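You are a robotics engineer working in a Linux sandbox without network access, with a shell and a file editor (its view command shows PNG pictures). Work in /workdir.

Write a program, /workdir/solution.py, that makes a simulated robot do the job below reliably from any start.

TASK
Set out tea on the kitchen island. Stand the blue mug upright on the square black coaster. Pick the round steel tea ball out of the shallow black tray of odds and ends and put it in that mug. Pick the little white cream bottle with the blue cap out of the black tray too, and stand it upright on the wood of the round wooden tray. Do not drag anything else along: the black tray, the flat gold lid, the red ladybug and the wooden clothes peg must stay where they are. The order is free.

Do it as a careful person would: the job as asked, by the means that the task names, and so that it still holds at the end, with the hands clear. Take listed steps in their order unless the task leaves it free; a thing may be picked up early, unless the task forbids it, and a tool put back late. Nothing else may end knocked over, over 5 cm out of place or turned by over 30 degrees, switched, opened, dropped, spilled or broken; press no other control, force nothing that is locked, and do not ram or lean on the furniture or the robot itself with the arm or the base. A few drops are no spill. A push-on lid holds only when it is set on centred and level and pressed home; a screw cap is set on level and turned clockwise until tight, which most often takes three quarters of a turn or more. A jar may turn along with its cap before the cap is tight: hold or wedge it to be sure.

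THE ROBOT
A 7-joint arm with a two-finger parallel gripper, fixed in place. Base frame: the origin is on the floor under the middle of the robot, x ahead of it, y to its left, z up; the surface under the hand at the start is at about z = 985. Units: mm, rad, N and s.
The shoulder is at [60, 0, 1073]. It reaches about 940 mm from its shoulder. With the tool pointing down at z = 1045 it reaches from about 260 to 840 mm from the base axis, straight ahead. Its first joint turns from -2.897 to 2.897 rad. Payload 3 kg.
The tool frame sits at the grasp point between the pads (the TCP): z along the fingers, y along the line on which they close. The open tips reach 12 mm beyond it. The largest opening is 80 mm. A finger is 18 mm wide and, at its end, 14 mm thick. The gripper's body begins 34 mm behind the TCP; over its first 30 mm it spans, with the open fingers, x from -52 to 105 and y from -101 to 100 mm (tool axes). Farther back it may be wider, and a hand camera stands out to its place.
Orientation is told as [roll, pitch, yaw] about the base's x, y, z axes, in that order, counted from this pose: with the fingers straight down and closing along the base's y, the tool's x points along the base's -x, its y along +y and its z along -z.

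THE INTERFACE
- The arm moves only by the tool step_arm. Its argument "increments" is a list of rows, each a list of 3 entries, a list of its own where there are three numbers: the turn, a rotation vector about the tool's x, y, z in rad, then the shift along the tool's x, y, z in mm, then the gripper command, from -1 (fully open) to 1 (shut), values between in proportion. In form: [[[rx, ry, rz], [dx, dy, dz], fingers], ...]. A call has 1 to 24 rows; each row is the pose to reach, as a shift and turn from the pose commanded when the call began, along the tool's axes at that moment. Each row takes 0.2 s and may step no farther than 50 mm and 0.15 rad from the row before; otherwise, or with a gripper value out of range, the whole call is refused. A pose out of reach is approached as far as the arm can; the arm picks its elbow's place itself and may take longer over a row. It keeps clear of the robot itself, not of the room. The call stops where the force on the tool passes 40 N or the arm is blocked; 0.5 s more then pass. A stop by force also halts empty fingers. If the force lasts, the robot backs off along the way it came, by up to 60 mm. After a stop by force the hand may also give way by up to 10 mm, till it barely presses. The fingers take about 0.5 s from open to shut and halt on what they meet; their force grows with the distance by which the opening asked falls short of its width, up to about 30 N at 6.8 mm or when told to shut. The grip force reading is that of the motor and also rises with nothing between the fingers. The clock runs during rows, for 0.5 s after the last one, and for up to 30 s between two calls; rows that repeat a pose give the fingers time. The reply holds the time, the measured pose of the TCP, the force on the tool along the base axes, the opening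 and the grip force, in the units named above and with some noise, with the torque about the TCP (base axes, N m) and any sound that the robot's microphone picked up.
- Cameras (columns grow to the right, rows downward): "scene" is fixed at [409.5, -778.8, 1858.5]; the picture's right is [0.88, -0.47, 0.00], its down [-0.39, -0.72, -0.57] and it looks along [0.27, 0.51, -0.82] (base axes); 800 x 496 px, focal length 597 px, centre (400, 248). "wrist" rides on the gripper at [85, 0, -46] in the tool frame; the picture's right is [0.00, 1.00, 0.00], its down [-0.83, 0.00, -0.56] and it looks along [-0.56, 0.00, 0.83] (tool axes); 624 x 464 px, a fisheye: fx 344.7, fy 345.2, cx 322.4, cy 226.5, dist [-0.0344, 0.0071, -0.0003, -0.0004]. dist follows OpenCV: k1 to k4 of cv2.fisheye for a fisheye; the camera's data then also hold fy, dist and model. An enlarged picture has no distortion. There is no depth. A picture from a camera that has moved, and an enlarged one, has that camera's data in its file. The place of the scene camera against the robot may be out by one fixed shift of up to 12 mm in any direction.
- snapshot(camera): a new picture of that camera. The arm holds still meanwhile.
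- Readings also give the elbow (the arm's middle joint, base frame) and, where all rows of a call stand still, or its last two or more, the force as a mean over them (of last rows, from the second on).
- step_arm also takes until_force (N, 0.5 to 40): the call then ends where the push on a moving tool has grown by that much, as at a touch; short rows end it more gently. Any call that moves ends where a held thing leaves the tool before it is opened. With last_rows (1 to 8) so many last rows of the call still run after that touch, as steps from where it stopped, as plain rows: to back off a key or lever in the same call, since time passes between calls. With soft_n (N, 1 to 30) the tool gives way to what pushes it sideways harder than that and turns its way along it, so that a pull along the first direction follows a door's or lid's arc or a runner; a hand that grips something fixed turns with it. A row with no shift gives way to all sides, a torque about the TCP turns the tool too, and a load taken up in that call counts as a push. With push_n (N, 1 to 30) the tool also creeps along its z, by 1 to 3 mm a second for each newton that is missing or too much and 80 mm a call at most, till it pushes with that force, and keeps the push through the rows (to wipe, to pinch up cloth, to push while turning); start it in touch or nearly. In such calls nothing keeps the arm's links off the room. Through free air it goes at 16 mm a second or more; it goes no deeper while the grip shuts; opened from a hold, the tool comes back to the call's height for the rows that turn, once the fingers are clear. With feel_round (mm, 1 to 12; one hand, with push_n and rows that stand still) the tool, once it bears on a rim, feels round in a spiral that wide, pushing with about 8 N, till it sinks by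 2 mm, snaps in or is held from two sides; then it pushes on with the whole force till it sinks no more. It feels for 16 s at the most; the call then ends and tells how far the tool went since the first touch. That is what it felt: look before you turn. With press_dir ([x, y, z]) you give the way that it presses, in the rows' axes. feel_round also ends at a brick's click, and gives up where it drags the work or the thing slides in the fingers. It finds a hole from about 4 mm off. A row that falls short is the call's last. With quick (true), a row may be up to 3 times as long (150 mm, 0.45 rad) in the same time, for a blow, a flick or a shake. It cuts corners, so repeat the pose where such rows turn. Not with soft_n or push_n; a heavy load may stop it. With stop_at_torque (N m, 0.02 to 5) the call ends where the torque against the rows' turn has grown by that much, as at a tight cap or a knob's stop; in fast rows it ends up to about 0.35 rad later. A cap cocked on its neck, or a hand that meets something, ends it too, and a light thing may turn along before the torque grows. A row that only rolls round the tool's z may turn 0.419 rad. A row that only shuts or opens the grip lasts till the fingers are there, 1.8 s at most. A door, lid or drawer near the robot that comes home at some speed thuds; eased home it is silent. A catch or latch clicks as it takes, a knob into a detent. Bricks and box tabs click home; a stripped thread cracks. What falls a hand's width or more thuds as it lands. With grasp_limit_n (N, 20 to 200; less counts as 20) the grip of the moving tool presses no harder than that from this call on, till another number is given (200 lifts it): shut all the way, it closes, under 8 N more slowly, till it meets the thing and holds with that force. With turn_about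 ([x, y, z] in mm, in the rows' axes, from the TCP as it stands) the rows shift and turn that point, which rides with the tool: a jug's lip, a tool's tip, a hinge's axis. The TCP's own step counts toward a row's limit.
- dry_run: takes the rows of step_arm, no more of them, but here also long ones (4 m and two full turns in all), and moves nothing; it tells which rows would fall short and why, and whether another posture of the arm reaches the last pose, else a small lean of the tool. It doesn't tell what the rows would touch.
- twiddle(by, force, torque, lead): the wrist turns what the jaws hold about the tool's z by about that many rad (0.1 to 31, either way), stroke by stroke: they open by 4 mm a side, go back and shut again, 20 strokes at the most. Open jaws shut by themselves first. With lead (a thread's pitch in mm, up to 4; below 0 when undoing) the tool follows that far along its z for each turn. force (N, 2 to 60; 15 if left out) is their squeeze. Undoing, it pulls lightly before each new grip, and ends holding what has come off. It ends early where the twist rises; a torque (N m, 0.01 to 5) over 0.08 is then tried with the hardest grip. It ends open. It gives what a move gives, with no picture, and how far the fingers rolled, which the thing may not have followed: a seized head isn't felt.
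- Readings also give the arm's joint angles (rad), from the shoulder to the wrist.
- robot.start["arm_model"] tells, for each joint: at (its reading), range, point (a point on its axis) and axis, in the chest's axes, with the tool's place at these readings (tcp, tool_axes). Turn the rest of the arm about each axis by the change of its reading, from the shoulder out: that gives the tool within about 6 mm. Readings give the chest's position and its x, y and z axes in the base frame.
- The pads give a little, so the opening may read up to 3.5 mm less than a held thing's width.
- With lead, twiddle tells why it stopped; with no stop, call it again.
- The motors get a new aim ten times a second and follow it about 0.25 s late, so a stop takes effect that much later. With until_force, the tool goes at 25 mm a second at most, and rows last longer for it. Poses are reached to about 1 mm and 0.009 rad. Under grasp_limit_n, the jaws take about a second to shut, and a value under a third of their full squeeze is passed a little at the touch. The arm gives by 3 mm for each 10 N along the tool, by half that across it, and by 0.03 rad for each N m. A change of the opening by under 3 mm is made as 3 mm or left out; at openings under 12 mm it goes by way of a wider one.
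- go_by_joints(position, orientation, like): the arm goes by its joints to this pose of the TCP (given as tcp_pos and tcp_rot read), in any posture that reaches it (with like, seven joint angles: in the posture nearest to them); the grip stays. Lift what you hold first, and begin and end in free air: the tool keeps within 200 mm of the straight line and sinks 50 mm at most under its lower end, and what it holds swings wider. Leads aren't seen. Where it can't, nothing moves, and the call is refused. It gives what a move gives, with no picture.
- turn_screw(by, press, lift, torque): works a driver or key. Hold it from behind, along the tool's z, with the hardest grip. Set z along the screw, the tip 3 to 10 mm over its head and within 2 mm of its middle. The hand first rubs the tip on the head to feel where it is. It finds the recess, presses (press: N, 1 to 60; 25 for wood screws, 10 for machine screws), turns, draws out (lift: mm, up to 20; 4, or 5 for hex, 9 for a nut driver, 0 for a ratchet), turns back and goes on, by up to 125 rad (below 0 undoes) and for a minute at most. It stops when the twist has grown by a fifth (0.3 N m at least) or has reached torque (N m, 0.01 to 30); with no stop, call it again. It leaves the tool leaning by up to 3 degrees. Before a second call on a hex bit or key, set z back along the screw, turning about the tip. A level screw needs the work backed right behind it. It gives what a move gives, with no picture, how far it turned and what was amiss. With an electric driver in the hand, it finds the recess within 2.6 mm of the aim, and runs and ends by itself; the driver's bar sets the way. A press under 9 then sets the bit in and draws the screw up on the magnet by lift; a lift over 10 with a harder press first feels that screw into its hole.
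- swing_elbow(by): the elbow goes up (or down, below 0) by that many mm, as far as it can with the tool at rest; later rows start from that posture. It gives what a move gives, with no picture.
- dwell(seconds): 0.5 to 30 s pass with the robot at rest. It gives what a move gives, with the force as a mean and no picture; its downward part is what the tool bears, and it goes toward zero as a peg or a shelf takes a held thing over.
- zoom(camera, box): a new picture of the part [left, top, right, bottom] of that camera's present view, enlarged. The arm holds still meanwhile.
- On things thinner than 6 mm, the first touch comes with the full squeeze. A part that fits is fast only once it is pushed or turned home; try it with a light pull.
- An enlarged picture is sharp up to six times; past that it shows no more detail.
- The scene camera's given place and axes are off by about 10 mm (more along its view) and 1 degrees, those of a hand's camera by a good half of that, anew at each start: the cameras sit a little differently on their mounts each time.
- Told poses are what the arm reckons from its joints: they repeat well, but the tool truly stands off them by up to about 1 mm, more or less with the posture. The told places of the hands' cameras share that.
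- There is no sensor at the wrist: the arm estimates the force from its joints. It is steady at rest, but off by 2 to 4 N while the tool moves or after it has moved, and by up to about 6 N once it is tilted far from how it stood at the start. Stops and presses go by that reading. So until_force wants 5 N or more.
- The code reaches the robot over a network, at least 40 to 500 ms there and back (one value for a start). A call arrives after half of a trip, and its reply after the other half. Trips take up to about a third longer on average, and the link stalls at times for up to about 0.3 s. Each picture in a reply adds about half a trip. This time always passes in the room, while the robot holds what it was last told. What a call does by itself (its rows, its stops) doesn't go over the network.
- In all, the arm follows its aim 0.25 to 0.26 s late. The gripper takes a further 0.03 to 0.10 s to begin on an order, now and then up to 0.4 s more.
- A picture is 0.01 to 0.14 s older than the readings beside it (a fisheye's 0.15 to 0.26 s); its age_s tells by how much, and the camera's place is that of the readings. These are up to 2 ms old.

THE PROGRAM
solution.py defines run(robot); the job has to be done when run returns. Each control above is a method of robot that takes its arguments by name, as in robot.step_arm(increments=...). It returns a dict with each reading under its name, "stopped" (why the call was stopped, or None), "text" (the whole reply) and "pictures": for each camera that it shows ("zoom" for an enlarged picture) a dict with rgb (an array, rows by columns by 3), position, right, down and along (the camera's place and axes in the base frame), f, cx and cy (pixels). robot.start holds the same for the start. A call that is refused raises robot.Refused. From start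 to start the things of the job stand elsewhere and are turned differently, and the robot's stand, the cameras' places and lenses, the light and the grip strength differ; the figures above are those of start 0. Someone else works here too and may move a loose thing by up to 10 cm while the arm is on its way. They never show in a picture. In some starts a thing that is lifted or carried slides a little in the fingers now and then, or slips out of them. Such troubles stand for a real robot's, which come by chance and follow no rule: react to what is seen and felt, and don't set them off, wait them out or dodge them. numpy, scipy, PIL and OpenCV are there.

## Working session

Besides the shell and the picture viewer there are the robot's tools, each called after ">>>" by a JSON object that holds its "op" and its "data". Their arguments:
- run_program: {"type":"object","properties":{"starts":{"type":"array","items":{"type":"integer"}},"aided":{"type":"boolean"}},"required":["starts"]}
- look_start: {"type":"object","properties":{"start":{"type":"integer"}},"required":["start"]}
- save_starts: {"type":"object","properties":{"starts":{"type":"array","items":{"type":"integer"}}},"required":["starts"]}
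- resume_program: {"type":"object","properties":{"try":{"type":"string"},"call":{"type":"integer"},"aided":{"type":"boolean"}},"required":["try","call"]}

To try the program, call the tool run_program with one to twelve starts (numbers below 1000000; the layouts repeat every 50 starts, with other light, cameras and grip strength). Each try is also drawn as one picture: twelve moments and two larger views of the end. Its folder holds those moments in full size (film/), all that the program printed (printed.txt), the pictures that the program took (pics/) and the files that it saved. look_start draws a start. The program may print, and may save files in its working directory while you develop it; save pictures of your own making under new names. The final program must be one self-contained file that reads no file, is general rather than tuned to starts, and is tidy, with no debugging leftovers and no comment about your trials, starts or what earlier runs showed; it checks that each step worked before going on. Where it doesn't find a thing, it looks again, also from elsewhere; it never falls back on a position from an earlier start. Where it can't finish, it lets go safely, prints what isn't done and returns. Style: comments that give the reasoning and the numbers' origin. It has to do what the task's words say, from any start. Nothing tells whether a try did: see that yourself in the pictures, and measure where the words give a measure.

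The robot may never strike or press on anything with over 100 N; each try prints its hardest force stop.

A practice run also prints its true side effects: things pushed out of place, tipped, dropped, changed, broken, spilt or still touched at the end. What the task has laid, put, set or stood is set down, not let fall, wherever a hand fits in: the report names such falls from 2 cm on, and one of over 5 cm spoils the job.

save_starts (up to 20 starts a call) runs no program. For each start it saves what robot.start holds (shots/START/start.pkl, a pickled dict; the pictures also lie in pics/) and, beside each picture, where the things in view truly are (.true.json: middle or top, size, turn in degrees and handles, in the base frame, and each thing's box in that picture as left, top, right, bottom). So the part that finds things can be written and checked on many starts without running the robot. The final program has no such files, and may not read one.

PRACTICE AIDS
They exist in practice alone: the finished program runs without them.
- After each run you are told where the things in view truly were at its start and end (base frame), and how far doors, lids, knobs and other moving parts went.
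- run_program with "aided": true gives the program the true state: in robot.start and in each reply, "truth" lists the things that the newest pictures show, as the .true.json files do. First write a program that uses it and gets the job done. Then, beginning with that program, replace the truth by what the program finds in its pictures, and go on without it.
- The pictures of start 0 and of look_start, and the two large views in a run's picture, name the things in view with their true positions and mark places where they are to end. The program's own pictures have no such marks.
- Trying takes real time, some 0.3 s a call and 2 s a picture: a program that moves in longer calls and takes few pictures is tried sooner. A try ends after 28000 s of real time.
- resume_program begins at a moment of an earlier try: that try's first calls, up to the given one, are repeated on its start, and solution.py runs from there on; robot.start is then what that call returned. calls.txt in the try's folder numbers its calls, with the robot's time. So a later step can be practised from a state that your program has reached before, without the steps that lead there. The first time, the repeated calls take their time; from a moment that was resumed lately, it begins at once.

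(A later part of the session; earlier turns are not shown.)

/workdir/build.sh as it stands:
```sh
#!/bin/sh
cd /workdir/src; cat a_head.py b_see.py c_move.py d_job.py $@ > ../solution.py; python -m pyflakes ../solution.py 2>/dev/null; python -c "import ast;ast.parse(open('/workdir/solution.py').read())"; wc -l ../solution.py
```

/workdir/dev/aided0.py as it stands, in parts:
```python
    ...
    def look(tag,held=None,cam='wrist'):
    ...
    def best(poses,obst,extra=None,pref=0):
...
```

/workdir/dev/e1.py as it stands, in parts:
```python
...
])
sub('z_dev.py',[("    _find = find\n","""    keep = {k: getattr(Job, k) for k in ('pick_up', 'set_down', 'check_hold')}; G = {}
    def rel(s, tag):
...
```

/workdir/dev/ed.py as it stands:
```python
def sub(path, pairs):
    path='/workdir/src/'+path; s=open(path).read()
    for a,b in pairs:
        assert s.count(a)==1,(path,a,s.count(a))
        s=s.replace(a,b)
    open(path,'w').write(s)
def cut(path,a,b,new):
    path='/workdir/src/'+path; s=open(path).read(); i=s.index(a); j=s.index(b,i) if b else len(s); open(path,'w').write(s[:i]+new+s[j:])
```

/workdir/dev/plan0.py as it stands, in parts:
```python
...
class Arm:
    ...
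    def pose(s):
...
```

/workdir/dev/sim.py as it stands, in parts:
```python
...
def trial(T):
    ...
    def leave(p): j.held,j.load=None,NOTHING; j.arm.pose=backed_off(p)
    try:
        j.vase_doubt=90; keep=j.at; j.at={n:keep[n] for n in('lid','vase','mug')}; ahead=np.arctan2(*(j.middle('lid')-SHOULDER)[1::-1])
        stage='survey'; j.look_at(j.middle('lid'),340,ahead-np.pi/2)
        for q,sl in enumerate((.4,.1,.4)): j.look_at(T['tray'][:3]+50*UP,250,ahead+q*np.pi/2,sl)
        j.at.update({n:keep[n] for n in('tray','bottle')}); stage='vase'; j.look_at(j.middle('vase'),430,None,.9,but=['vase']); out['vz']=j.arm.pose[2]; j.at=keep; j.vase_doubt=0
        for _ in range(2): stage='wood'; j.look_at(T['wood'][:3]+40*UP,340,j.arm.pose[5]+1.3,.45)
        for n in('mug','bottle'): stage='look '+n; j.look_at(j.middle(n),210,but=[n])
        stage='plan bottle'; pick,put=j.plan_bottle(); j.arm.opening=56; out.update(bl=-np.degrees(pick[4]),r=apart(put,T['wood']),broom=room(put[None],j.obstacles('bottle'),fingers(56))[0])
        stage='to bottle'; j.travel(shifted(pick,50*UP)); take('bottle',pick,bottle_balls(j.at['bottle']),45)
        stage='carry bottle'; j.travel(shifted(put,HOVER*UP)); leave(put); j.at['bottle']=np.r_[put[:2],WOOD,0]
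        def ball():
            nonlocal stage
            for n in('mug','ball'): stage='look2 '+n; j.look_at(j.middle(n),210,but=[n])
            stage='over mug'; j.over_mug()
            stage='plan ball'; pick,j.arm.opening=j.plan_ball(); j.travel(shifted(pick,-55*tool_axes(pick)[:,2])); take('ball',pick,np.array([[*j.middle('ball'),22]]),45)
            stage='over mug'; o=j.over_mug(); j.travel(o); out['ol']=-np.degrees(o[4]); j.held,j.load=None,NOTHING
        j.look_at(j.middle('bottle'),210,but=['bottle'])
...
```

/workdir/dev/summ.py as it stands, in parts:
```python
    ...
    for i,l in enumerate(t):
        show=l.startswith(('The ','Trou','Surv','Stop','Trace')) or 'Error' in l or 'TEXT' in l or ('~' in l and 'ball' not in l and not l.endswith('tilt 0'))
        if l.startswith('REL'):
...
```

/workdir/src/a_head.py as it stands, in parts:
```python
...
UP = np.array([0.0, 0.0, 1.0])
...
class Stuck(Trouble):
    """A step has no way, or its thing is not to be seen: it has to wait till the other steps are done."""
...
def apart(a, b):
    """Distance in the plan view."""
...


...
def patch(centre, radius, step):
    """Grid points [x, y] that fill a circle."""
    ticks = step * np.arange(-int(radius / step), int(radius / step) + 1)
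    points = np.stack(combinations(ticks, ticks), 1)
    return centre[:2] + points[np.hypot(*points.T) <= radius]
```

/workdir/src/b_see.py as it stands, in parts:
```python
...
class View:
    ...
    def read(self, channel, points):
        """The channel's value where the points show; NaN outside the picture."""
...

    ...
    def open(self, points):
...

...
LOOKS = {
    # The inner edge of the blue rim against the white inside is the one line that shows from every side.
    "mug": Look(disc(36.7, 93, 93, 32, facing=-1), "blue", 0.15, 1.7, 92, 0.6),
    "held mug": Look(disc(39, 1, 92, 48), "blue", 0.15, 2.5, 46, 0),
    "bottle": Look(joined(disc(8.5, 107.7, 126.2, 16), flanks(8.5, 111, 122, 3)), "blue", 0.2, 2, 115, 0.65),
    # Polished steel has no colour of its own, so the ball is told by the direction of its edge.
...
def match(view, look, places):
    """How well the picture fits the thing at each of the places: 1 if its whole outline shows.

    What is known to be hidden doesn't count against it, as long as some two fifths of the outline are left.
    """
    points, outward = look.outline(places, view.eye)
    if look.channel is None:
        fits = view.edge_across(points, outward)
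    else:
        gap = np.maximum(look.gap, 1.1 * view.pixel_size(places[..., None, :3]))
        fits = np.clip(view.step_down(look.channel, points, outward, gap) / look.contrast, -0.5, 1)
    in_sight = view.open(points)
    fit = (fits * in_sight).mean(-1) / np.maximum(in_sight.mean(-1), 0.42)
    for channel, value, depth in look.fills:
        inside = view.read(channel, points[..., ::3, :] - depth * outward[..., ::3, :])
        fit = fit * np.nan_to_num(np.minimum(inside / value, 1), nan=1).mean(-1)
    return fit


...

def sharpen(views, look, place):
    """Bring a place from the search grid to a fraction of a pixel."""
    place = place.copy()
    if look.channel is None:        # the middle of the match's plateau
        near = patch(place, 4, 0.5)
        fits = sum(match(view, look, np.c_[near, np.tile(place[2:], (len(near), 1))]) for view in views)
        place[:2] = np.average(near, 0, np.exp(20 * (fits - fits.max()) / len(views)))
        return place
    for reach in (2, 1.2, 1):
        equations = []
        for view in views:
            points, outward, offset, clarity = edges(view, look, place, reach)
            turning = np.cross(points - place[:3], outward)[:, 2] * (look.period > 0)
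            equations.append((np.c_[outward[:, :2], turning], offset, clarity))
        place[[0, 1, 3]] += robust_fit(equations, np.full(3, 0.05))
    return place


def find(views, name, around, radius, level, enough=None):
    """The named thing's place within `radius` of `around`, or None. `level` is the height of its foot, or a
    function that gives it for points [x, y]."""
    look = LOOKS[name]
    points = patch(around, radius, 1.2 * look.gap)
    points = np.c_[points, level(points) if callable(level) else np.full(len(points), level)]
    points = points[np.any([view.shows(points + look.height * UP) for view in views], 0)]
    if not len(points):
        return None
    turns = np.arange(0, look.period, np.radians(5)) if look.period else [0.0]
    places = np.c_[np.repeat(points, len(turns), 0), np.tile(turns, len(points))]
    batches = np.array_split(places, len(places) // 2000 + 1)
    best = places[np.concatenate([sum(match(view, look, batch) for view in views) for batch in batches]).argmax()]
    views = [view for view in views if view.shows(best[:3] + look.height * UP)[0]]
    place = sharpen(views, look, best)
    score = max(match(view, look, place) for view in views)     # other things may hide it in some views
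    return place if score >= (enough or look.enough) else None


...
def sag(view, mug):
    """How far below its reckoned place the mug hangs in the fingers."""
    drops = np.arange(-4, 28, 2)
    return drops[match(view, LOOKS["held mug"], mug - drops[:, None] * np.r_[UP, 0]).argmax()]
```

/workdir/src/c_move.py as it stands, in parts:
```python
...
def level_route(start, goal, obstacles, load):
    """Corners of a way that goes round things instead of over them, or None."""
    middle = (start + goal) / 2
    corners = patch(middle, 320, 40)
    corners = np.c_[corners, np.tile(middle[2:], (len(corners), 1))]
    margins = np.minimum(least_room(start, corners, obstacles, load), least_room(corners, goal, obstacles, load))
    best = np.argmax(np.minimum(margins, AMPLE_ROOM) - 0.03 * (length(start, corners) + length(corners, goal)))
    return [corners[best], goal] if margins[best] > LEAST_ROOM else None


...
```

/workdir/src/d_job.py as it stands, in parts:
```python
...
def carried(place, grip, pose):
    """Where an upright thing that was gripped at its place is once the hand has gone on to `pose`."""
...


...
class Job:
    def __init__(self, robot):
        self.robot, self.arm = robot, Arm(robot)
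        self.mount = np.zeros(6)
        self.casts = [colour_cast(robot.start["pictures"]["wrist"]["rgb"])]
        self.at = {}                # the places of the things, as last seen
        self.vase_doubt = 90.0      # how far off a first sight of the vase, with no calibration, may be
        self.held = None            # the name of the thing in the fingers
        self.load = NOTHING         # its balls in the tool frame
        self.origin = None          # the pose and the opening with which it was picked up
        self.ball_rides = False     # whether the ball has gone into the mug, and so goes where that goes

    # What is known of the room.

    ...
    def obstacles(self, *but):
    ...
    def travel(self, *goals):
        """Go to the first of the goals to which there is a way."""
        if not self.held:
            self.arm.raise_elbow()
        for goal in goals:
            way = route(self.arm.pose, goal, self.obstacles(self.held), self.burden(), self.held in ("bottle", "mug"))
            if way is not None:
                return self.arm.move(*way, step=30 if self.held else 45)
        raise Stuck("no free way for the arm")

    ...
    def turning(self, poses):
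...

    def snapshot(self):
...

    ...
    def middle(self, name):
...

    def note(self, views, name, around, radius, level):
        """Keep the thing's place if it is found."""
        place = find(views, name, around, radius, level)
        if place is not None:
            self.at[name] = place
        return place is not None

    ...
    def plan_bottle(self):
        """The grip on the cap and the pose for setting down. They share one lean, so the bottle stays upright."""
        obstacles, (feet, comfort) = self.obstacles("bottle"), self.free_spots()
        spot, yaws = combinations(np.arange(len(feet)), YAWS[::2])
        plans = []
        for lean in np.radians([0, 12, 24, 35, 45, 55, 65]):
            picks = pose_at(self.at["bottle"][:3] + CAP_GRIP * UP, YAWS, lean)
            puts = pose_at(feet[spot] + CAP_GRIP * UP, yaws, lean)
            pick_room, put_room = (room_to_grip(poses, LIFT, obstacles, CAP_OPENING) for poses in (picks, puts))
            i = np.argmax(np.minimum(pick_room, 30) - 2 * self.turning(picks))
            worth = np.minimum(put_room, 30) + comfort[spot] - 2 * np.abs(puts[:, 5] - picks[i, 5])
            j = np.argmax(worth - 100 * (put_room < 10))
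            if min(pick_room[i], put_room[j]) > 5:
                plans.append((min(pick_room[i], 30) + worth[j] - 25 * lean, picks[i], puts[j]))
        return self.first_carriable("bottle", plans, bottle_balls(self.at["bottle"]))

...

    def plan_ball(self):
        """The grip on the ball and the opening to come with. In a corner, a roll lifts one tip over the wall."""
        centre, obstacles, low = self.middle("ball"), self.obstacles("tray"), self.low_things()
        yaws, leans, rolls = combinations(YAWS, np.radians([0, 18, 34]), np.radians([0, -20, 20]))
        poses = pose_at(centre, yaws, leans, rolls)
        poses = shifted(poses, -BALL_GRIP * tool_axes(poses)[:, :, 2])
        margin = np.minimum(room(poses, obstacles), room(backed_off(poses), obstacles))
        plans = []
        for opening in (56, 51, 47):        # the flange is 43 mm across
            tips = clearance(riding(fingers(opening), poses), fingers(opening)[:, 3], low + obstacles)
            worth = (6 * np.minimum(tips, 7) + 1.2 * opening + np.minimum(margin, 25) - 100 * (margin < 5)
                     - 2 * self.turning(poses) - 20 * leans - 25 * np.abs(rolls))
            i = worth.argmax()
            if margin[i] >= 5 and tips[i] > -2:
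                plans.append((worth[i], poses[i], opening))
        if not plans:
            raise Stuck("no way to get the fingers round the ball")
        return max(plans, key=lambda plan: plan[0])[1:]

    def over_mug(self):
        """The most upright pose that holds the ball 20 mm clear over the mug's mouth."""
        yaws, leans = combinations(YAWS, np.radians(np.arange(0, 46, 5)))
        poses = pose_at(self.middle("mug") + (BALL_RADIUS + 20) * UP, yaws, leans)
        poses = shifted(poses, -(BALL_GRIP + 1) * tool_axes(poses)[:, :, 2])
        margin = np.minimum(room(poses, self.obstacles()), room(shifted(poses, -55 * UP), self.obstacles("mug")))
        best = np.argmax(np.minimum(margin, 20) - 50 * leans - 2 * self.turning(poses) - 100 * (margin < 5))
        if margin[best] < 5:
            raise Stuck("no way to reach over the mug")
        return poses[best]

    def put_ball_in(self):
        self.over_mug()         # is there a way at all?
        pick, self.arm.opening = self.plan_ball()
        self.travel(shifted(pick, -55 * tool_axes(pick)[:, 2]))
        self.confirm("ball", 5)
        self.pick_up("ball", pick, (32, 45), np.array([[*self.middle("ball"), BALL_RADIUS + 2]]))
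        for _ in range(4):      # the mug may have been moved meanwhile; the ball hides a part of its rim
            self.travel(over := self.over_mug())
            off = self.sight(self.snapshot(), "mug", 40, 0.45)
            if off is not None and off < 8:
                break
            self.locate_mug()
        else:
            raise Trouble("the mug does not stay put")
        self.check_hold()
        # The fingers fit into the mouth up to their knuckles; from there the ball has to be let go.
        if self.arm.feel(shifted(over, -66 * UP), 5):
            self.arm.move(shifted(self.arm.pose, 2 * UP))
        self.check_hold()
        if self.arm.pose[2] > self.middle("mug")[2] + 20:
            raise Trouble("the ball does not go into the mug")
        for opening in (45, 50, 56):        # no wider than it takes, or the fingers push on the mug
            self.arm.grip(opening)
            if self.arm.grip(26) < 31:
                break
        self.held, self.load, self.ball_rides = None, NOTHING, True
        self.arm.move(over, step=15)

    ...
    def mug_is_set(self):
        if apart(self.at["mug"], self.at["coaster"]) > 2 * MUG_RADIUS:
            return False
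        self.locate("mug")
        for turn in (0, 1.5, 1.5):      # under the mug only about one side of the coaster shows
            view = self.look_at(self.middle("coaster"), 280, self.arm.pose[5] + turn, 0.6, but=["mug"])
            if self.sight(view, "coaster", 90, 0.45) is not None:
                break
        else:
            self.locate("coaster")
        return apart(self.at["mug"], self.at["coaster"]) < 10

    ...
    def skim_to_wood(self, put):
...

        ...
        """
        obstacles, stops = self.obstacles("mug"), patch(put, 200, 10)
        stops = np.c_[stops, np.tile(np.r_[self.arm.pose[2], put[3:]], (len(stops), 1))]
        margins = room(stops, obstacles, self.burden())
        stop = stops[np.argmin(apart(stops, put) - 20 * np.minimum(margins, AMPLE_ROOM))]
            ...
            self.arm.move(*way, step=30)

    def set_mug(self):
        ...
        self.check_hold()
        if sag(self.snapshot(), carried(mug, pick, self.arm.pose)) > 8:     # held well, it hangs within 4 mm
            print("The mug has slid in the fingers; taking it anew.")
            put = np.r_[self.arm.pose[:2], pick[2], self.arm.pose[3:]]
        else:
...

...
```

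View /workdir/dev/m1.png

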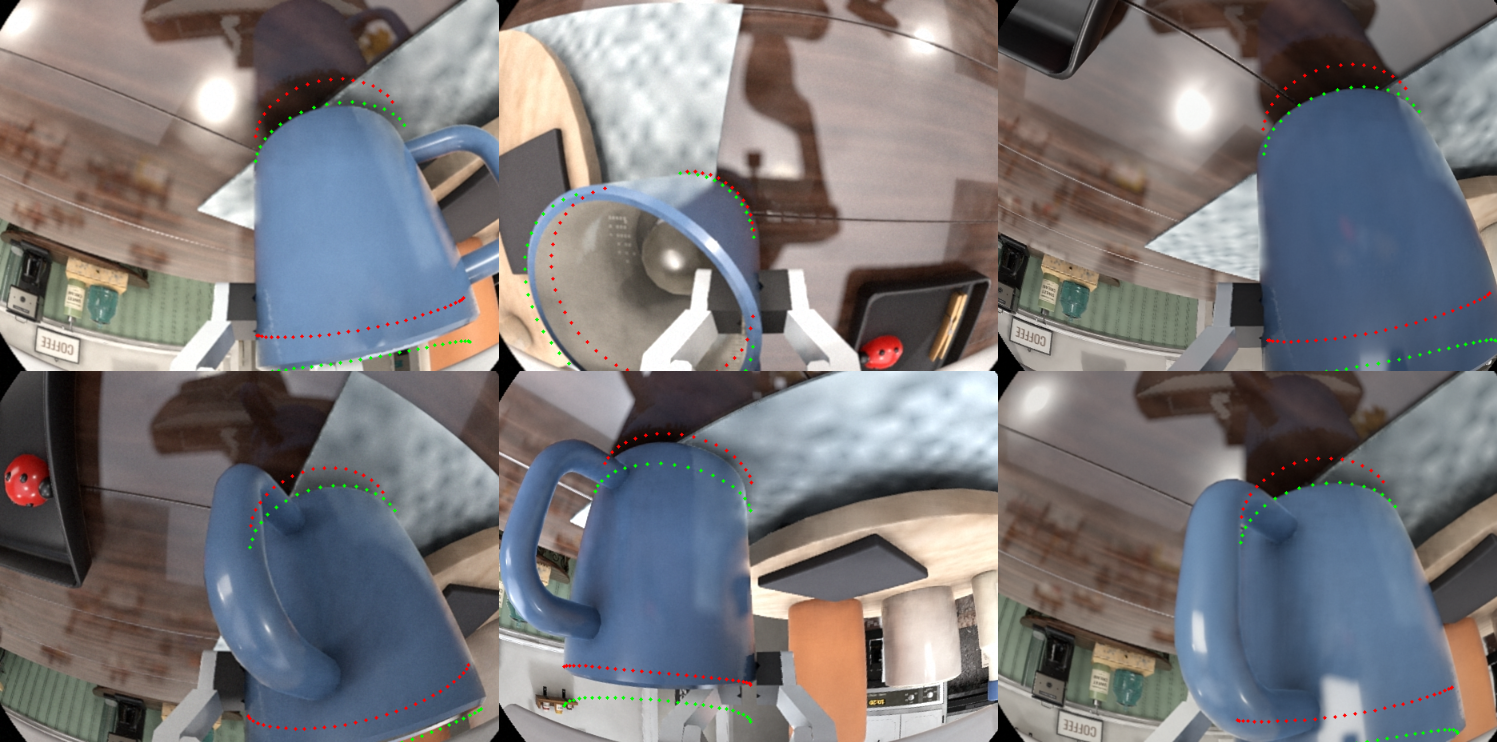

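```bash
cd /workdir/dev; cat > e5.py <<'E'
from ed import *
sub('b_see.py',[('''    return drops[match(view, LOOKS["held mug"], mug - drops[:, None] * np.r_[UP, 0]).argmax()]
''','''    return plateau(drops, match(view, LOOKS["held mug"], mug - drops[:, None] * np.r_[UP, 0]))
'''),
('''def sharpen(''','''def plateau(values, fits):
    """The middle of the values that fit about as well as the best."""
    return np.average(values, 0, np.exp(20 * (fits - fits.max())))


def sharpen('''),
('''    if look.channel is None:        # the middle of the match's plateau
        near = patch(place, 4, 0.5)
        fits = sum(match(view, look, np.c_[near, np.tile(place[2:], (len(near), 1))]) for view in views)
        place[:2] = np.average(near, 0, np.exp(20 * (fits - fits.max()) / len(views)))
        return place
''','''    if look.channel is None:
        near = around(place, 4, 0.5)
        return plateau(near, np.mean([match(view, look, near) for view in views], 0))
'''),
('def find(views, name, around, radius, level, enough=None):','def find(views, name, near, radius, level, enough=None):'),
('within `radius` of `around`','within `radius` of `near`'),
('points = patch(around, radius, 1.2 * look.gap)','points = patch(near, radius, 1.2 * look.gap)'),
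])
sub('a_head.py',[('''    return centre[:2] + points[np.hypot(*points.T) <= radius]
''','''    return centre[:2] + points[np.hypot(*points.T) <= radius]


def around(place, radius, step):
    """Copies of a place or pose, moved to the points of a patch round it."""
    points = patch(place, radius, step)
    return np.c_[points, np.tile(place[2:], (len(points), 1))]
''')])
sub('c_move.py',[('''    middle = (start + goal) / 2
    corners = patch(middle, 320, 40)
    corners = np.c_[corners, np.tile(middle[2:], (len(corners), 1))]
''','''    corners = around((start + goal) / 2, 320, 40)
''')])
sub('d_job.py',[
('''        obstacles, stops = self.obstacles("mug"), patch(put, 200, 10)
        stops = np.c_[stops, np.tile(np.r_[self.arm.pose[2], put[3:]], (len(stops), 1))]
''','''        obstacles, stops = self.obstacles("mug"), around(np.r_[put[:2], self.arm.pose[2], put[3:]], 200, 10)
'''),
('''        if sag(self.snapshot(), carried(mug, pick, self.arm.pose)) > 8:     # held well, it hangs within 4 mm
            print("The mug has slid in the fingers; taking it anew.")
''','''        if self.regrips_left and sag(self.snapshot(), carried(mug, pick, self.arm.pose)) > 6:   # under 4 if well held
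            print("The mug has slid in the fingers; taking it anew.")
            self.regrips_left -= 1
'''),
('''goes where that goes
''','''goes where that goes
        self.regrips_left = 3       # so that a misread picture can't keep the mug from its place for good
'''),
('def note(self, views, name, around, radius, level):','def note(self, views, name, near, radius, level):'),
('place = find(views, name, around, radius, level)','place = find(views, name, near, radius, level)'),
('''        return apart(self.at["mug"], self.at["coaster"]) < 10''','''        return apart(self.at["mug"], self.at["coaster"]) < 8        # its whole foot, 74 mm across, is on it'''),
('step=30 if self.held else 45','step=30 if self.held == "mug" else 42'),
('''            i = np.argmax(np.minimum(pick_room, 30) - 2 * self.turning(picks))
            worth = np.minimum(put_room, 30) + comfort[spot] - 2 * np.abs(puts[:, 5] - picks[i, 5])
            j = np.argmax(worth - 100 * (put_room < 10))
            if min(pick_room[i], put_room[j]) > 5:
                plans.append((min(pick_room[i], 30) + worth[j] - 25 * lean, picks[i], puts[j]))
''','''            # Turning takes time, and the bottle is safest when it is not long in the air.
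            worth = (np.minimum(pick_room, 30)[:, None] + np.minimum(put_room, 30) - 100 * (put_room < 10)
                     + comfort[spot] - 25 * lean - 4 * np.abs(picks[:, None, 5] - puts[:, 5]))
            i, j = np.unravel_index(worth.argmax(), worth.shape)
            if min(pick_room[i], put_room[j]) > 5:
                plans.append((worth[i, j], picks[i], puts[j]))
'''),
('''    def plan_ball(self):
        """The grip on the ball and the opening to come with. In a corner, a roll lifts one tip over the wall."""''',
'''    def plan_ball(self):
        """The grip on the ball and the opening to come with. In a corner, a roll lifts one tip over the wall."""
        overs, ease = self.over_mug()'''),
('''        plans = []
        for opening in (56, 51, 47):''','''        onward = np.max(ease - 8 * np.abs(poses[:, None, 5] - overs[:, 5]), 1)      # little turning with the ball
        plans = []
        for opening in (56, 51, 47):'''),
('''                     - 2 * self.turning(poses) - 20 * leans - 25 * np.abs(rolls))''','''                     + onward - 20 * leans - 25 * np.abs(rolls))'''),
('''        """The most upright pose that holds the ball 20 mm clear over the mug's mouth."""''',
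'''        """Poses that hold the ball 20 mm clear over the mug's mouth, and their worth: upright is best."""'''),
('''        best = np.argmax(np.minimum(margin, 20) - 50 * leans - 2 * self.turning(poses) - 100 * (margin < 5))
        if margin[best] < 5:
            raise Stuck("no way to reach over the mug")
        return poses[best]
''','''        if margin.max() < 5:
            raise Stuck("no way to reach over the mug")
        return poses[margin >= 5], (np.minimum(margin, 20) - 50 * leans)[margin >= 5]
'''),
('''        self.over_mug()         # is there a way at all?
''',''),
('''            self.travel(over := self.over_mug())
''','''            overs, ease = self.over_mug()
            self.travel(over := overs[np.argmax(ease - 8 * self.turning(overs))])
'''),
])
sub('z_dev.py',[("or ('~' in l","or ('~' in l")] if False else [])
s=open('sim.py').read()
s=s.replace("o=j.over_mug(); j.travel(o);","os,ea=j.over_mug(); o=os[np.argmax(ea-8*j.turning(os))]; out['bturn']=np.degrees(abs(o[5]-pick[5])); j.travel(o);")
s=s.replace("out.update(bl=-np.degrees(pick[4]),","out.update(turn=np.degrees(abs(pick[5]-put[5])),bl=-np.degrees(pick[4]),")
open('sim.py','w').write(s)
E
python e5.py; OMP_NUM_THREADS=1 python sim.py 0 20 | sed 's/vz [0-9]*//; s/ml.*path/path/' | cut -c1-130; OMP_NUM_THREADS=1 python sim.py 20 100; cd ..; ./build.sh z_dev.py
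```

```text
0 ok yaw -49 d co 775 mug 830  turn 0 bl 0 r 117 broom 34 bturn 0 ol 25 path 8352 cpu 8.2
1 ok yaw -4 d co 719 mug 853  turn 0 bl 0 r 108 broom 29 bturn 0 ol 30 path 10241 cpu 8.4
2 ok yaw 41 d co 604 mug 613  turn 0 bl 0 r 112 broom 30 bturn 0 ol 0 path 8053 cpu 8.1
3 ok yaw 41 d co 722 mug 774  turn 0 bl 0 r 112 broom 30 bturn 0 ol 10 path 8749 cpu 8.0
4 ok yaw -4 d co 629 mug 771  turn 0 bl 0 r 108 broom 29 bturn 0 ol 10 path 9281 cpu 8.0
5 ok yaw 41 d co 725 mug 756  turn 0 bl 0 r 112 broom 30 bturn 0 ol 5 path 9612 cpu 7.8
6 ok yaw 41 d co 610 mug 606  turn 0 bl 0 r 112 broom 30 bturn 0 ol 0 path 9036 cpu 8.0
7 ok yaw -4 d co 577 mug 585  turn 0 bl 0 r 108 broom 29 bturn 0 ol 0 path 8026 cpu 7.8
8 ok yaw 41 d co 648 mug 639  turn 0 bl 0 r 130 broom 32 bturn 0 ol 0 path 9238 cpu 6.4
9 ok yaw 41 d co 582 mug 882  turn 0 bl 0 r 130 broom 32 bturn 0 ol 40 path 11347 cpu 7.1
10 ok yaw 41 d co 845 mug 888  turn 0 bl 24 r 103 broom 30 bturn 0 ol 40 path 8450 cpu 7.8
11 ok yaw -4 d co 708 mug 699  turn 0 bl 0 r 108 broom 29 bturn 0 ol 0 path 9516 cpu 7.3
12 ok yaw -4 d co 553 mug 818  turn 0 bl 0 r 108 broom 29 bturn 0 ol 20 path 9870 cpu 7.6
13 ok yaw 41 d co 674 mug 749  turn 0 bl 0 r 112 broom 30 bturn 0 ol 5 path 8731 cpu 7.5
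14 ok yaw -49 d co 697 mug 468  turn 0 bl 35 r 98 broom 32 bturn 0 ol 0 path 9682 cpu 7.9
15 ok yaw 41 d co 721 mug 684  turn 0 bl 0 r 112 broom 30 bturn 0 ol 0 path 7395 cpu 7.6
16 ok yaw -139 d co 592 mug 341  turn 50 bl 24 r 117 broom 21 bturn 0 ol 0 path 10678 cpu 8.5
17 ok yaw -4 d co 554 mug 799  turn 0 bl 0 r 108 broom 29 bturn 0 ol 15 path 9188 cpu 7.8
18 ok yaw -4 d co 683 mug 898  turn 0 bl 0 r 120 broom 30 bturn 0 ol 45 path 9750 cpu 8.1
19 ok yaw -4 d co 587 mug 894  turn 0 bl 0 r 126 broom 31 bturn 10 ol 40 path 10365 cpu 8.4
20 of 20
80 of 80
1332 ../solution.py
```

>>> {"op": "run_program", "data": {"starts": [100,101,103,105,107,109,110,112,114,116,117,119], "aided": true}}

```text
start 100: the program ran to its end; ended at 226 s after 99 calls; force stops 0; side effects: none; picture: runs/024_start100/film.png
truly, at the start (base frame, mm): mug middle [651.0, -605.0, 1031.0], turned -11.0 degrees; slate coaster middle [770.0, -309.0, 1020.0], turned -29.0 degrees; tea ball middle [457.0, -415.0, 1009.0], turned -45.0 degrees; miniature bottle middle [523.0, -467.0, 1051.0], turned -45.0 degrees; wooden turntable tray middle [834.0, -225.0, 1002.0], turned -49.0 degrees; canning lid middle [414.0, -371.0, 990.0], turned -45.0 degrees; ladybug magnet middle [506.0, -424.0, 998.0], turned -45.0 degrees; clothes peg middle [468.0, -482.0, 994.0], turned -45.0 degrees; black drip tray middle [457.0, -415.0, 997.0], turned -45.0 degrees
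truly, at the end (base frame, mm): mug middle [782.0, -294.0, 1070.0], turned 50.0 degrees; slate coaster middle [770.0, -309.0, 1020.0], turned -29.0 degrees; miniature bottle middle [724.0, -186.0, 1078.0], turned -45.0 degrees; wooden turntable tray middle [834.0, -225.0, 1002.0], turned -49.0 degrees; canning lid middle [414.0, -371.0, 990.0], turned -45.0 degrees; ladybug magnet middle [506.0, -424.0, 998.0], turned -45.0 degrees; clothes peg middle [468.0, -482.0, 994.0], turned -45.0 degrees; black drip tray middle [457.0, -415.0, 997.0], turned -45.0 degrees

start 101: the program ran to its end; ended at 234 s after 94 calls; force stops 0; side effects: none; picture: runs/024_start101/film.png
truly, at the start (base frame, mm): mug middle [896.0, 25.0, 1031.0], turned 149.0 degrees; slate coaster middle [646.0, 417.0, 1020.0], turned 16.0 degrees; tea ball middle [500.0, 121.0, 1009.0], turned 0.0 degrees; miniature bottle middle [583.0, 131.0, 1051.0], turned 0.0 degrees; wooden turntable tray middle [631.0, 522.0, 1002.0], turned -4.0 degrees; canning lid middle [438.0, 121.0, 990.0], turned 0.0 degrees; ladybug magnet middle [540.0, 149.0, 998.0], turned 0.0 degrees; clothes peg middle [555.0, 81.0, 994.0], turned 0.0 degrees; black drip tray middle [500.0, 121.0, 997.0], turned 0.0 degrees
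truly, at the end (base frame, mm): mug middle [629.0, 418.0, 1070.0], turned -179.0 degrees; slate coaster middle [646.0, 418.0, 1020.0], turned 16.0 degrees; miniature bottle middle [532.0, 483.0, 1078.0], turned 0.0 degrees; wooden turntable tray middle [631.0, 522.0, 1002.0], turned -4.0 degrees; canning lid middle [438.0, 121.0, 990.0], turned 0.0 degrees; ladybug magnet middle [540.0, 149.0, 998.0], turned 0.0 degrees; clothes peg middle [555.0, 81.0, 994.0], turned 0.0 degrees; black drip tray middle [500.0, 121.0, 997.0], turned 0.0 degrees; dried flower bunch middle [701.0, 512.0, 1182.0], turned -4.0 degrees; jar candle middle [604.0, 564.0, 1063.0], turned -4.0 degrees

start 103: the program ran to its end; ended at 322 s after 125 calls; force stops 0; side effects: none; picture: runs/024_start103/film.png
truly, at the start (base frame, mm): mug middle [420.0, 663.0, 1031.0], turned -115.0 degrees; slate coaster middle [124.0, 719.0, 1020.0], turned 61.0 degrees; tea ball middle [230.0, 407.0, 1009.0], turned 45.0 degrees; miniature bottle middle [282.0, 472.0, 1051.0], turned 45.0 degrees; wooden turntable tray middle [40.0, 783.0, 1002.0], turned 41.0 degrees; canning lid middle [186.0, 363.0, 990.0], turned 45.0 degrees; ladybug magnet middle [238.0, 455.0, 998.0], turned 45.0 degrees; clothes peg middle [297.0, 417.0, 994.0], turned 45.0 degrees; black drip tray middle [230.0, 407.0, 997.0], turned 45.0 degrees
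truly, at the end (base frame, mm): mug middle [116.0, 703.0, 1070.0], turned -113.0 degrees; slate coaster middle [124.0, 720.0, 1020.0], turned 61.0 degrees; miniature bottle middle [-13.0, 683.0, 1078.0], turned 45.0 degrees; wooden turntable tray middle [40.0, 783.0, 1002.0], turned 41.0 degrees; canning lid middle [186.0, 363.0, 990.0], turned 45.0 degrees; ladybug magnet middle [238.0, 455.0, 998.0], turned 45.0 degrees; clothes peg middle [297.0, 417.0, 994.0], turned 45.0 degrees; black drip tray middle [230.0, 407.0, 997.0], turned 45.0 degrees
truly, parts that move: right island drawer slides from 0 (shut) to 360 (open) mm: 0 at the start, 0 to 0 on the way, 0 at the end

start 105: the program ran to its end; ended at 231 s after 103 calls; force stops 0; side effects: none; picture: runs/024_start105/film.png
truly, at the start (base frame, mm): mug middle [528.0, 593.0, 1031.0], turned 143.0 degrees; slate coaster middle [120.0, 723.0, 1020.0], turned 61.0 degrees; tea ball middle [226.0, 410.0, 1009.0], turned 45.0 degrees; miniature bottle middle [278.0, 476.0, 1051.0], turned 45.0 degrees; wooden turntable tray middle [36.0, 786.0, 1002.0], turned 41.0 degrees; canning lid middle [182.0, 366.0, 990.0], turned 45.0 degrees; ladybug magnet middle [235.0, 458.0, 998.0], turned 45.0 degrees; clothes peg middle [293.0, 421.0, 994.0], turned 45.0 degrees; black drip tray middle [226.0, 410.0, 997.0], turned 45.0 degrees
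truly, at the end (base frame, mm): mug middle [104.0, 734.0, 1070.0], turned 143.0 degrees; slate coaster middle [120.0, 723.0, 1020.0], turned 61.0 degrees; miniature bottle middle [-5.0, 684.0, 1078.0], turned 49.0 degrees; wooden turntable tray middle [36.0, 786.0, 1002.0], turned 41.0 degrees; canning lid middle [182.0, 366.0, 990.0], turned 45.0 degrees; ladybug magnet middle [235.0, 458.0, 998.0], turned 45.0 degrees; clothes peg middle [293.0, 421.0, 994.0], turned 45.0 degrees; black drip tray middle [226.0, 410.0, 997.0], turned 45.0 degrees

start 107: the program ran to its end; ended at 200 s after 93 calls; force stops 0; side effects: none; picture: runs/024_start107/film.png
truly, at the start (base frame, mm): mug middle [583.0, -229.0, 1031.0], turned -158.0 degrees; slate coaster middle [596.0, 213.0, 1020.0], turned 16.0 degrees; tea ball middle [450.0, -83.0, 1009.0], turned 0.0 degrees; miniature bottle middle [533.0, -73.0, 1051.0], turned 0.0 degrees; wooden turntable tray middle [581.0, 318.0, 1002.0], turned -4.0 degrees; canning lid middle [388.0, -83.0, 990.0], turned 0.0 degrees; ladybug magnet middle [490.0, -55.0, 998.0], turned 0.0 degrees; clothes peg middle [505.0, -123.0, 994.0], turned 0.0 degrees; black drip tray middle [450.0, -83.0, 997.0], turned 0.0 degrees; dried flower bunch middle [651.0, 308.0, 1182.0], turned -4.0 degrees; jar candle middle [554.0, 360.0, 1063.0], turned -4.0 degrees; orange vase middle [651.0, 308.0, 1107.0], turned -4.0 degrees; woven place mat middle [590.0, 297.0, 986.0], turned -4.0 degrees
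truly, at the end (base frame, mm): mug middle [584.0, 211.0, 1070.0], turned -160.0 degrees; slate coaster middle [596.0, 213.0, 1020.0], turned 16.0 degrees; miniature bottle middle [481.0, 279.0, 1078.0], turned 0.0 degrees; wooden turntable tray middle [581.0, 318.0, 1002.0], turned -4.0 degrees; canning lid middle [388.0, -83.0, 990.0], turned 0.0 degrees; ladybug magnet middle [490.0, -55.0, 998.0], turned 0.0 degrees; clothes peg middle [505.0, -123.0, 994.0], turned 0.0 degrees; black drip tray middle [450.0, -83.0, 997.0], turned 0.0 degrees; dried flower bunch middle [651.0, 308.0, 1182.0], turned -4.0 degrees; orange vase middle [651.0, 308.0, 1107.0], turned -4.0 degrees; jar candle middle [554.0, 360.0, 1063.0], turned -4.0 degrees; woven place mat middle [590.0, 297.0, 986.0], turned -4.0 degrees

start 109: the program ran to its end; ended at 238 s after 94 calls; force stops 0; side effects: none; picture: runs/024_start109/film.png
truly, at the start (base frame, mm): mug middle [741.0, 580.0, 1031.0], turned -11.0 degrees; slate coaster middle [237.0, 554.0, 1020.0], turned -48.0 degrees; tea ball middle [419.0, 288.0, 1009.0], turned 45.0 degrees; miniature bottle middle [471.0, 353.0, 1051.0], turned 45.0 degrees; wooden turntable tray middle [229.0, 664.0, 1002.0], turned 41.0 degrees; canning lid middle [376.0, 244.0, 990.0], turned 45.0 degrees; ladybug magnet middle [428.0, 336.0, 998.0], turned 45.0 degrees; clothes peg middle [487.0, 298.0, 994.0], turned 45.0 degrees; black drip tray middle [419.0, 288.0, 997.0], turned 45.0 degrees
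truly, at the end (base frame, mm): mug middle [254.0, 552.0, 1070.0], turned -10.0 degrees; slate coaster middle [237.0, 554.0, 1020.0], turned -48.0 degrees; miniature bottle middle [107.0, 614.0, 1078.0], turned 45.0 degrees; wooden turntable tray middle [229.0, 664.0, 1002.0], turned 41.0 degrees; canning lid middle [376.0, 244.0, 990.0], turned 45.0 degrees; ladybug magnet middle [428.0, 336.0, 998.0], turned 45.0 degrees; clothes peg middle [487.0, 298.0, 994.0], turned 45.0 degrees; black drip tray middle [419.0, 288.0, 997.0], turned 45.0 degrees; dried flower bunch middle [285.0, 706.0, 1182.0], turned 41.0 degrees; jar candle middle [180.0, 675.0, 1063.0], turned 41.0 degrees; orange vase middle [285.0, 706.0, 1107.0], turned 41.0 degrees; woven place mat middle [250.0, 655.0, 986.0], turned 41.0 degrees

start 110: the program ran to its end; ended at 221 s after 97 calls; force stops 0; side effects: none; picture: runs/024_start110/film.png
truly, at the start (base frame, mm): mug middle [576.0, 703.0, 1031.0], turned -90.0 degrees; slate coaster middle [336.0, 798.0, 1020.0], turned 61.0 degrees; tea ball middle [443.0, 485.0, 1009.0], turned 45.0 degrees; miniature bottle middle [494.0, 551.0, 1051.0], turned 45.0 degrees; wooden turntable tray middle [252.0, 861.0, 1002.0], turned 41.0 degrees; canning lid middle [399.0, 441.0, 990.0], turned 45.0 degrees; ladybug magnet middle [451.0, 533.0, 998.0], turned 45.0 degrees; clothes peg middle [510.0, 496.0, 994.0], turned 45.0 degrees; black drip tray middle [443.0, 485.0, 997.0], turned 45.0 degrees
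truly, at the end (base frame, mm): mug middle [348.0, 785.0, 1070.0], turned -48.0 degrees; slate coaster middle [337.0, 798.0, 1020.0], turned 61.0 degrees; miniature bottle middle [203.0, 771.0, 1078.0], turned 45.0 degrees; wooden turntable tray middle [252.0, 861.0, 1002.0], turned 41.0 degrees; canning lid middle [399.0, 441.0, 990.0], turned 45.0 degrees; ladybug magnet middle [451.0, 533.0, 998.0], turned 45.0 degrees; clothes peg middle [510.0, 496.0, 994.0], turned 45.0 degrees; black drip tray middle [443.0, 485.0, 997.0], turned 45.0 degrees

start 112: the program ran to its end; ended at 212 s after 93 calls; force stops 0; side effects: none; picture: runs/024_start112/film.png
truly, at the start (base frame, mm): mug middle [837.0, -302.0, 1031.0], turned 17.0 degrees; slate coaster middle [596.0, 138.0, 1020.0], turned 16.0 degrees; tea ball middle [450.0, -158.0, 1009.0], turned 0.0 degrees; miniature bottle middle [533.0, -148.0, 1051.0], turned 0.0 degrees; wooden turntable tray middle [581.0, 243.0, 1002.0], turned -4.0 degrees; canning lid middle [388.0, -158.0, 990.0], turned 0.0 degrees; ladybug magnet middle [490.0, -130.0, 998.0], turned 0.0 degrees; clothes peg middle [505.0, -198.0, 994.0], turned 0.0 degrees; black drip tray middle [450.0, -158.0, 997.0], turned 0.0 degrees; dried flower bunch middle [651.0, 233.0, 1182.0], turned -4.0 degrees; jar candle middle [554.0, 285.0, 1063.0], turned -4.0 degrees; orange vase middle [651.0, 233.0, 1107.0], turned -4.0 degrees; woven place mat middle [590.0, 222.0, 986.0], turned -4.0 degrees
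truly, at the end (base frame, mm): mug middle [596.0, 156.0, 1070.0], turned 100.0 degrees; slate coaster middle [596.0, 139.0, 1020.0], turned 16.0 degrees; tea ball middle [605.0, 147.0, 1050.0], turned 88.0 degrees; miniature bottle middle [483.0, 203.0, 1078.0], turned 0.0 degrees; wooden turntable tray middle [581.0, 243.0, 1002.0], turned -4.0 degrees; canning lid middle [388.0, -158.0, 990.0], turned 0.0 degrees; ladybug magnet middle [490.0, -130.0, 998.0], turned 0.0 degrees; clothes peg middle [505.0, -198.0, 994.0], turned 0.0 degrees; black drip tray middle [450.0, -158.0, 997.0], turned 0.0 degrees; dried flower bunch middle [651.0, 233.0, 1182.0], turned -4.0 degrees; orange vase middle [651.0, 233.0, 1107.0], turned -4.0 degrees; jar candle middle [554.0, 285.0, 1063.0], turned -4.0 degrees; woven place mat middle [590.0, 222.0, 986.0], turned -4.0 degrees

start 114: the program ran to its end; ended at 298 s after 141 calls; force stops 0; side effects: none; picture: runs/024_start114/film.png
truly, at the start (base frame, mm): mug middle [503.0, 131.0, 1031.0], turned 122.0 degrees; slate coaster middle [519.0, 525.0, 1020.0], turned -29.0 degrees; tea ball middle [206.0, 419.0, 1009.0], turned -45.0 degrees; miniature bottle middle [272.0, 367.0, 1051.0], turned -45.0 degrees; wooden turntable tray middle [583.0, 609.0, 1002.0], turned -49.0 degrees; canning lid middle [163.0, 462.0, 990.0], turned -45.0 degrees; ladybug magnet middle [255.0, 410.0, 998.0], turned -45.0 degrees; clothes peg middle [217.0, 351.0, 994.0], turned -45.0 degrees; black drip tray middle [206.0, 419.0, 997.0], turned -45.0 degrees; dried flower bunch middle [625.0, 553.0, 1182.0], turned -49.0 degrees
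truly, at the end (base frame, mm): mug middle [512.0, 542.0, 1070.0], turned 117.0 degrees; slate coaster middle [520.0, 525.0, 1020.0], turned -29.0 degrees; miniature bottle middle [492.0, 648.0, 1078.0], turned -45.0 degrees; wooden turntable tray middle [583.0, 609.0, 1002.0], turned -49.0 degrees; canning lid middle [163.0, 462.0, 990.0], turned -45.0 degrees; ladybug magnet middle [255.0, 410.0, 998.0], turned -45.0 degrees; clothes peg middle [217.0, 351.0, 994.0], turned -45.0 degrees; black drip tray middle [206.0, 419.0, 997.0], turned -45.0 degrees; dried flower bunch middle [625.0, 553.0, 1182.0], turned -49.0 degrees; orange vase middle [625.0, 553.0, 1107.0], turned -49.0 degrees

start 116: the program ran to its end; ended at 208 s after 95 calls; force stops 0; side effects: none; picture: runs/024_start116/film.png
truly, at the start (base frame, mm): mug middle [144.0, 347.0, 1031.0], turned 108.0 degrees; slate coaster middle [610.0, 220.0, 1020.0], turned -119.0 degrees; tea ball middle [504.0, 532.0, 1009.0], turned -135.0 degrees; miniature bottle middle [453.0, 467.0, 1051.0], turned -135.0 degrees; wooden turntable tray middle [695.0, 156.0, 1002.0], turned -139.0 degrees; canning lid middle [548.0, 576.0, 990.0], turned -135.0 degrees; ladybug magnet middle [496.0, 484.0, 998.0], turned -135.0 degrees; clothes peg middle [437.0, 522.0, 994.0], turned -135.0 degrees; black drip tray middle [504.0, 532.0, 997.0], turned -135.0 degrees; dried flower bunch middle [638.0, 114.0, 1182.0], turned -139.0 degrees; orange vase middle [638.0, 114.0, 1107.0], turned -139.0 degrees; jar candle middle [743.0, 146.0, 1063.0], turned -139.0 degrees
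truly, at the end (base frame, mm): mug middle [615.0, 238.0, 1070.0], turned 79.0 degrees; slate coaster middle [610.0, 219.0, 1020.0], turned -119.0 degrees; tea ball middle [610.0, 220.0, 1050.0], turned -161.0 degrees; miniature bottle middle [745.0, 260.0, 1078.0], turned -175.0 degrees; wooden turntable tray middle [695.0, 156.0, 1002.0], turned -139.0 degrees; canning lid middle [548.0, 576.0, 990.0], turned -135.0 degrees; ladybug magnet middle [496.0, 484.0, 998.0], turned -135.0 degrees; clothes peg middle [437.0, 522.0, 994.0], turned -135.0 degrees; black drip tray middle [504.0, 532.0, 997.0], turned -135.0 degrees; dried flower bunch middle [638.0, 114.0, 1182.0], turned -139.0 degrees; orange vase middle [638.0, 114.0, 1107.0], turned -139.0 degrees; woven place mat middle [674.0, 165.0, 986.0], turned -139.0 degrees; jar candle middle [743.0, 146.0, 1063.0], turned -139.0 degrees

start 117: the program ran to its end; ended at 206 s after 95 calls; force stops 0; side effects: none; picture: runs/024_start117/film.png
truly, at the start (base frame, mm): mug middle [823.0, -161.0, 1031.0], turned 170.0 degrees; slate coaster middle [596.0, 139.0, 1020.0], turned 16.0 degrees; tea ball middle [450.0, -157.0, 1009.0], turned 0.0 degrees; miniature bottle middle [533.0, -147.0, 1051.0], turned 0.0 degrees; wooden turntable tray middle [581.0, 244.0, 1002.0], turned -4.0 degrees; canning lid middle [388.0, -157.0, 990.0], turned 0.0 degrees; ladybug magnet middle [490.0, -129.0, 998.0], turned 0.0 degrees; clothes peg middle [505.0, -197.0, 994.0], turned 0.0 degrees; black drip tray middle [450.0, -157.0, 997.0], turned 0.0 degrees; dried flower bunch middle [651.0, 234.0, 1182.0], turned -4.0 degrees
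truly, at the end (base frame, mm): mug middle [578.0, 134.0, 1070.0], turned -160.0 degrees; slate coaster middle [596.0, 139.0, 1020.0], turned 16.0 degrees; tea ball middle [599.0, 141.0, 1048.0], turned 1.0 degrees; miniature bottle middle [480.0, 204.0, 1078.0], turned 0.0 degrees; wooden turntable tray middle [581.0, 244.0, 1002.0], turned -4.0 degrees; canning lid middle [388.0, -157.0, 990.0], turned 0.0 degrees; ladybug magnet middle [490.0, -129.0, 998.0], turned 0.0 degrees; clothes peg middle [505.0, -197.0, 994.0], turned 0.0 degrees; black drip tray middle [450.0, -157.0, 997.0], turned 0.0 degrees; dried flower bunch middle [651.0, 234.0, 1182.0], turned -4.0 degrees; orange vase middle [651.0, 234.0, 1107.0], turned -4.0 degrees; jar candle middle [554.0, 286.0, 1063.0], turned -4.0 degrees; woven place mat middle [590.0, 223.0, 986.0], turned -4.0 degrees

start 119: the program ran to its end; ended at 166 s after 69 calls; force stops 0; side effects: none; picture: runs/024_start119/film.png
truly, at the start (base frame, mm): mug middle [884.0, -335.0, 1031.0], turned -125.0 degrees; slate coaster middle [646.0, 33.0, 1020.0], turned 16.0 degrees; tea ball middle [500.0, -263.0, 1009.0], turned 0.0 degrees; miniature bottle middle [583.0, -253.0, 1051.0], turned 0.0 degrees; wooden turntable tray middle [631.0, 138.0, 1002.0], turned -4.0 degrees; canning lid middle [438.0, -263.0, 990.0], turned 0.0 degrees; ladybug magnet middle [540.0, -235.0, 998.0], turned 0.0 degrees; clothes peg middle [555.0, -303.0, 994.0], turned 0.0 degrees; black drip tray middle [500.0, -263.0, 997.0], turned 0.0 degrees
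truly, at the end (base frame, mm): mug middle [884.0, -335.0, 1031.0], turned -125.0 degrees; slate coaster middle [646.0, 33.0, 1020.0], turned 16.0 degrees; miniature bottle middle [511.0, 177.0, 1078.0], turned 0.0 degrees; wooden turntable tray middle [631.0, 138.0, 1002.0], turned -4.0 degrees; canning lid middle [438.0, -263.0, 990.0], turned 0.0 degrees; ladybug magnet middle [540.0, -235.0, 998.0], turned 0.0 degrees; clothes peg middle [555.0, -303.0, 994.0], turned 0.0 degrees; black drip tray middle [500.0, -263.0, 997.0], turned 0.0 degrees; dried flower bunch middle [701.0, 128.0, 1182.0], turned -4.0 degrees; jar candle middle [604.0, 180.0, 1063.0], turned -4.0 degrees; orange vase middle [701.0, 128.0, 1107.0], turned -4.0 degrees; woven place mat middle [640.0, 117.0, 986.0], turned -4.0 degrees
```

```bash
cd /workdir; sed -i "s/('~' in l and 'ball' not in l and not l.endswith('tilt 0'))/('~' in l and 'ball' not in l and int(l.split()[-1])>4)/" dev/summ.py; python dev/summ.py 024
```

```text
024_start100 pics 31 mug 0.5 tilt 0 z 1024 | ball 11 z 4 | bottle r 117 z 1016 tilt 0 | vase 0 candle 2 ['Tea is set out.']
024_start101 pics 31 mug 2.5 tilt 0 z 1024 | ball 13 z 4 | bottle r 106 z 1016 tilt 0 | vase 2 candle 3 ['Tea is set out.']
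024_start103 pics 44 mug 1.0 tilt 0 z 1024 | ball 2 z 6 | bottle r 113 z 1016 tilt 0 | vase 1 candle 1 ['Tea is set out.']
       Surveying again: not to be seen: coaster, wood
024_start105 pics 33 mug 0.9 tilt 0 z 1024 | ball 3 z 6 | bottle r 110 z 1016 tilt 0 | vase 1 candle 2 ['Tea is set out.']
       Trouble:  row 5: the held thing left the tool <#9 confirm<set_bottle<achieve [ 277.  47
024_start107 pics 31 mug 7.9 tilt 0 z 1024 | ball 2 z 6 | bottle r 107 z 1016 tilt 0 | vase 0 candle 1 ['Tea is set out.']
          ~ mug [ 45. 327.   9.] z 994.0 tilt 5
       REL #24 mug hover lean 20 w 5.5 [ 0. -1.  6.] tilt 5
024_start109 pics 31 mug 2.6 tilt 0 z 1024 | ball 4 z 4 | bottle r 132 z 1016 tilt 0 | vase 2 candle 1 ['Tea is set out.']
024_start110 pics 31 mug 2.5 tilt 0 z 1024 | ball 10 z 4 | bottle r 102 z 1016 tilt 0 | vase 2 candle 1 ['Tea is set out.']
024_start112 pics 31 mug 4.0 tilt 0 z 1024 | ball 12 z 6 | bottle r 106 z 1016 tilt 0 | vase 2 candle 0 ['Tea is set out.']
       REL #24 mug hover lean 20 w 5.7 [ 0. -3.  5.] tilt 3
024_start114 pics 44 mug 0.9 tilt 0 z 1024 | ball 11 z 3 | bottle r 99 z 1016 tilt 0 | vase 1 candle 1 ['Tea is set out.']
       REL #16 ball lifted lean 1 w 40.0 [-1. -2. 12.] tilt 25
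       Trouble:  row 13: the held thing left the tool <REL #16 ball lifted lean 1 w 40.0 [-1. -
          ~ mug [-38. 300.   9.] z 994.0 tilt 7
       REL #30 mug hover lean 20 w 4.8 [-4. -2.  5.] tilt 7
024_start116 pics 31 mug 1.3 tilt 0 z 1024 | ball 2 z 6 | bottle r 115 z 1016 tilt 0 | vase 3 candle 1 ['Tea is set out.']
024_start117 pics 31 mug 1.7 tilt 0 z 1024 | ball 3 z 4 | bottle r 109 z 1016 tilt 0 | vase 1 candle 0 ['Tea is set out.']
024_start119 pics 21 mug 431.3 tilt 0 z 985 | ball 7 z 4 | bottle r 126 z 1016 tilt 0 | vase 1 candle 1 ['Not done: the mug on the coaster.']
           TEXT time_s: 161.3 | tcp_pos: [736.2, -237.3, 1139.5] | tcp_rot: [-0.006, 0.124, 0.754] | ft_force: [1.0, -0.4, -0.4] | wrist_torque: [0.07, 0.12,
       Trouble: the arm fell short of its aim <#20 look_at<locate<locate_mug [ 813. -27
           TEXT time_s: 162.1 | tcp_pos: [733.3, -235.6, 1149.3] | tcp_rot: [-0.006, 0.124, 0.754] | ft_force: [-0.9, 1.4, -0.9] | wrist_torque: [-0.2, -0.07
       Stopping: the arm fell short of its aim
```

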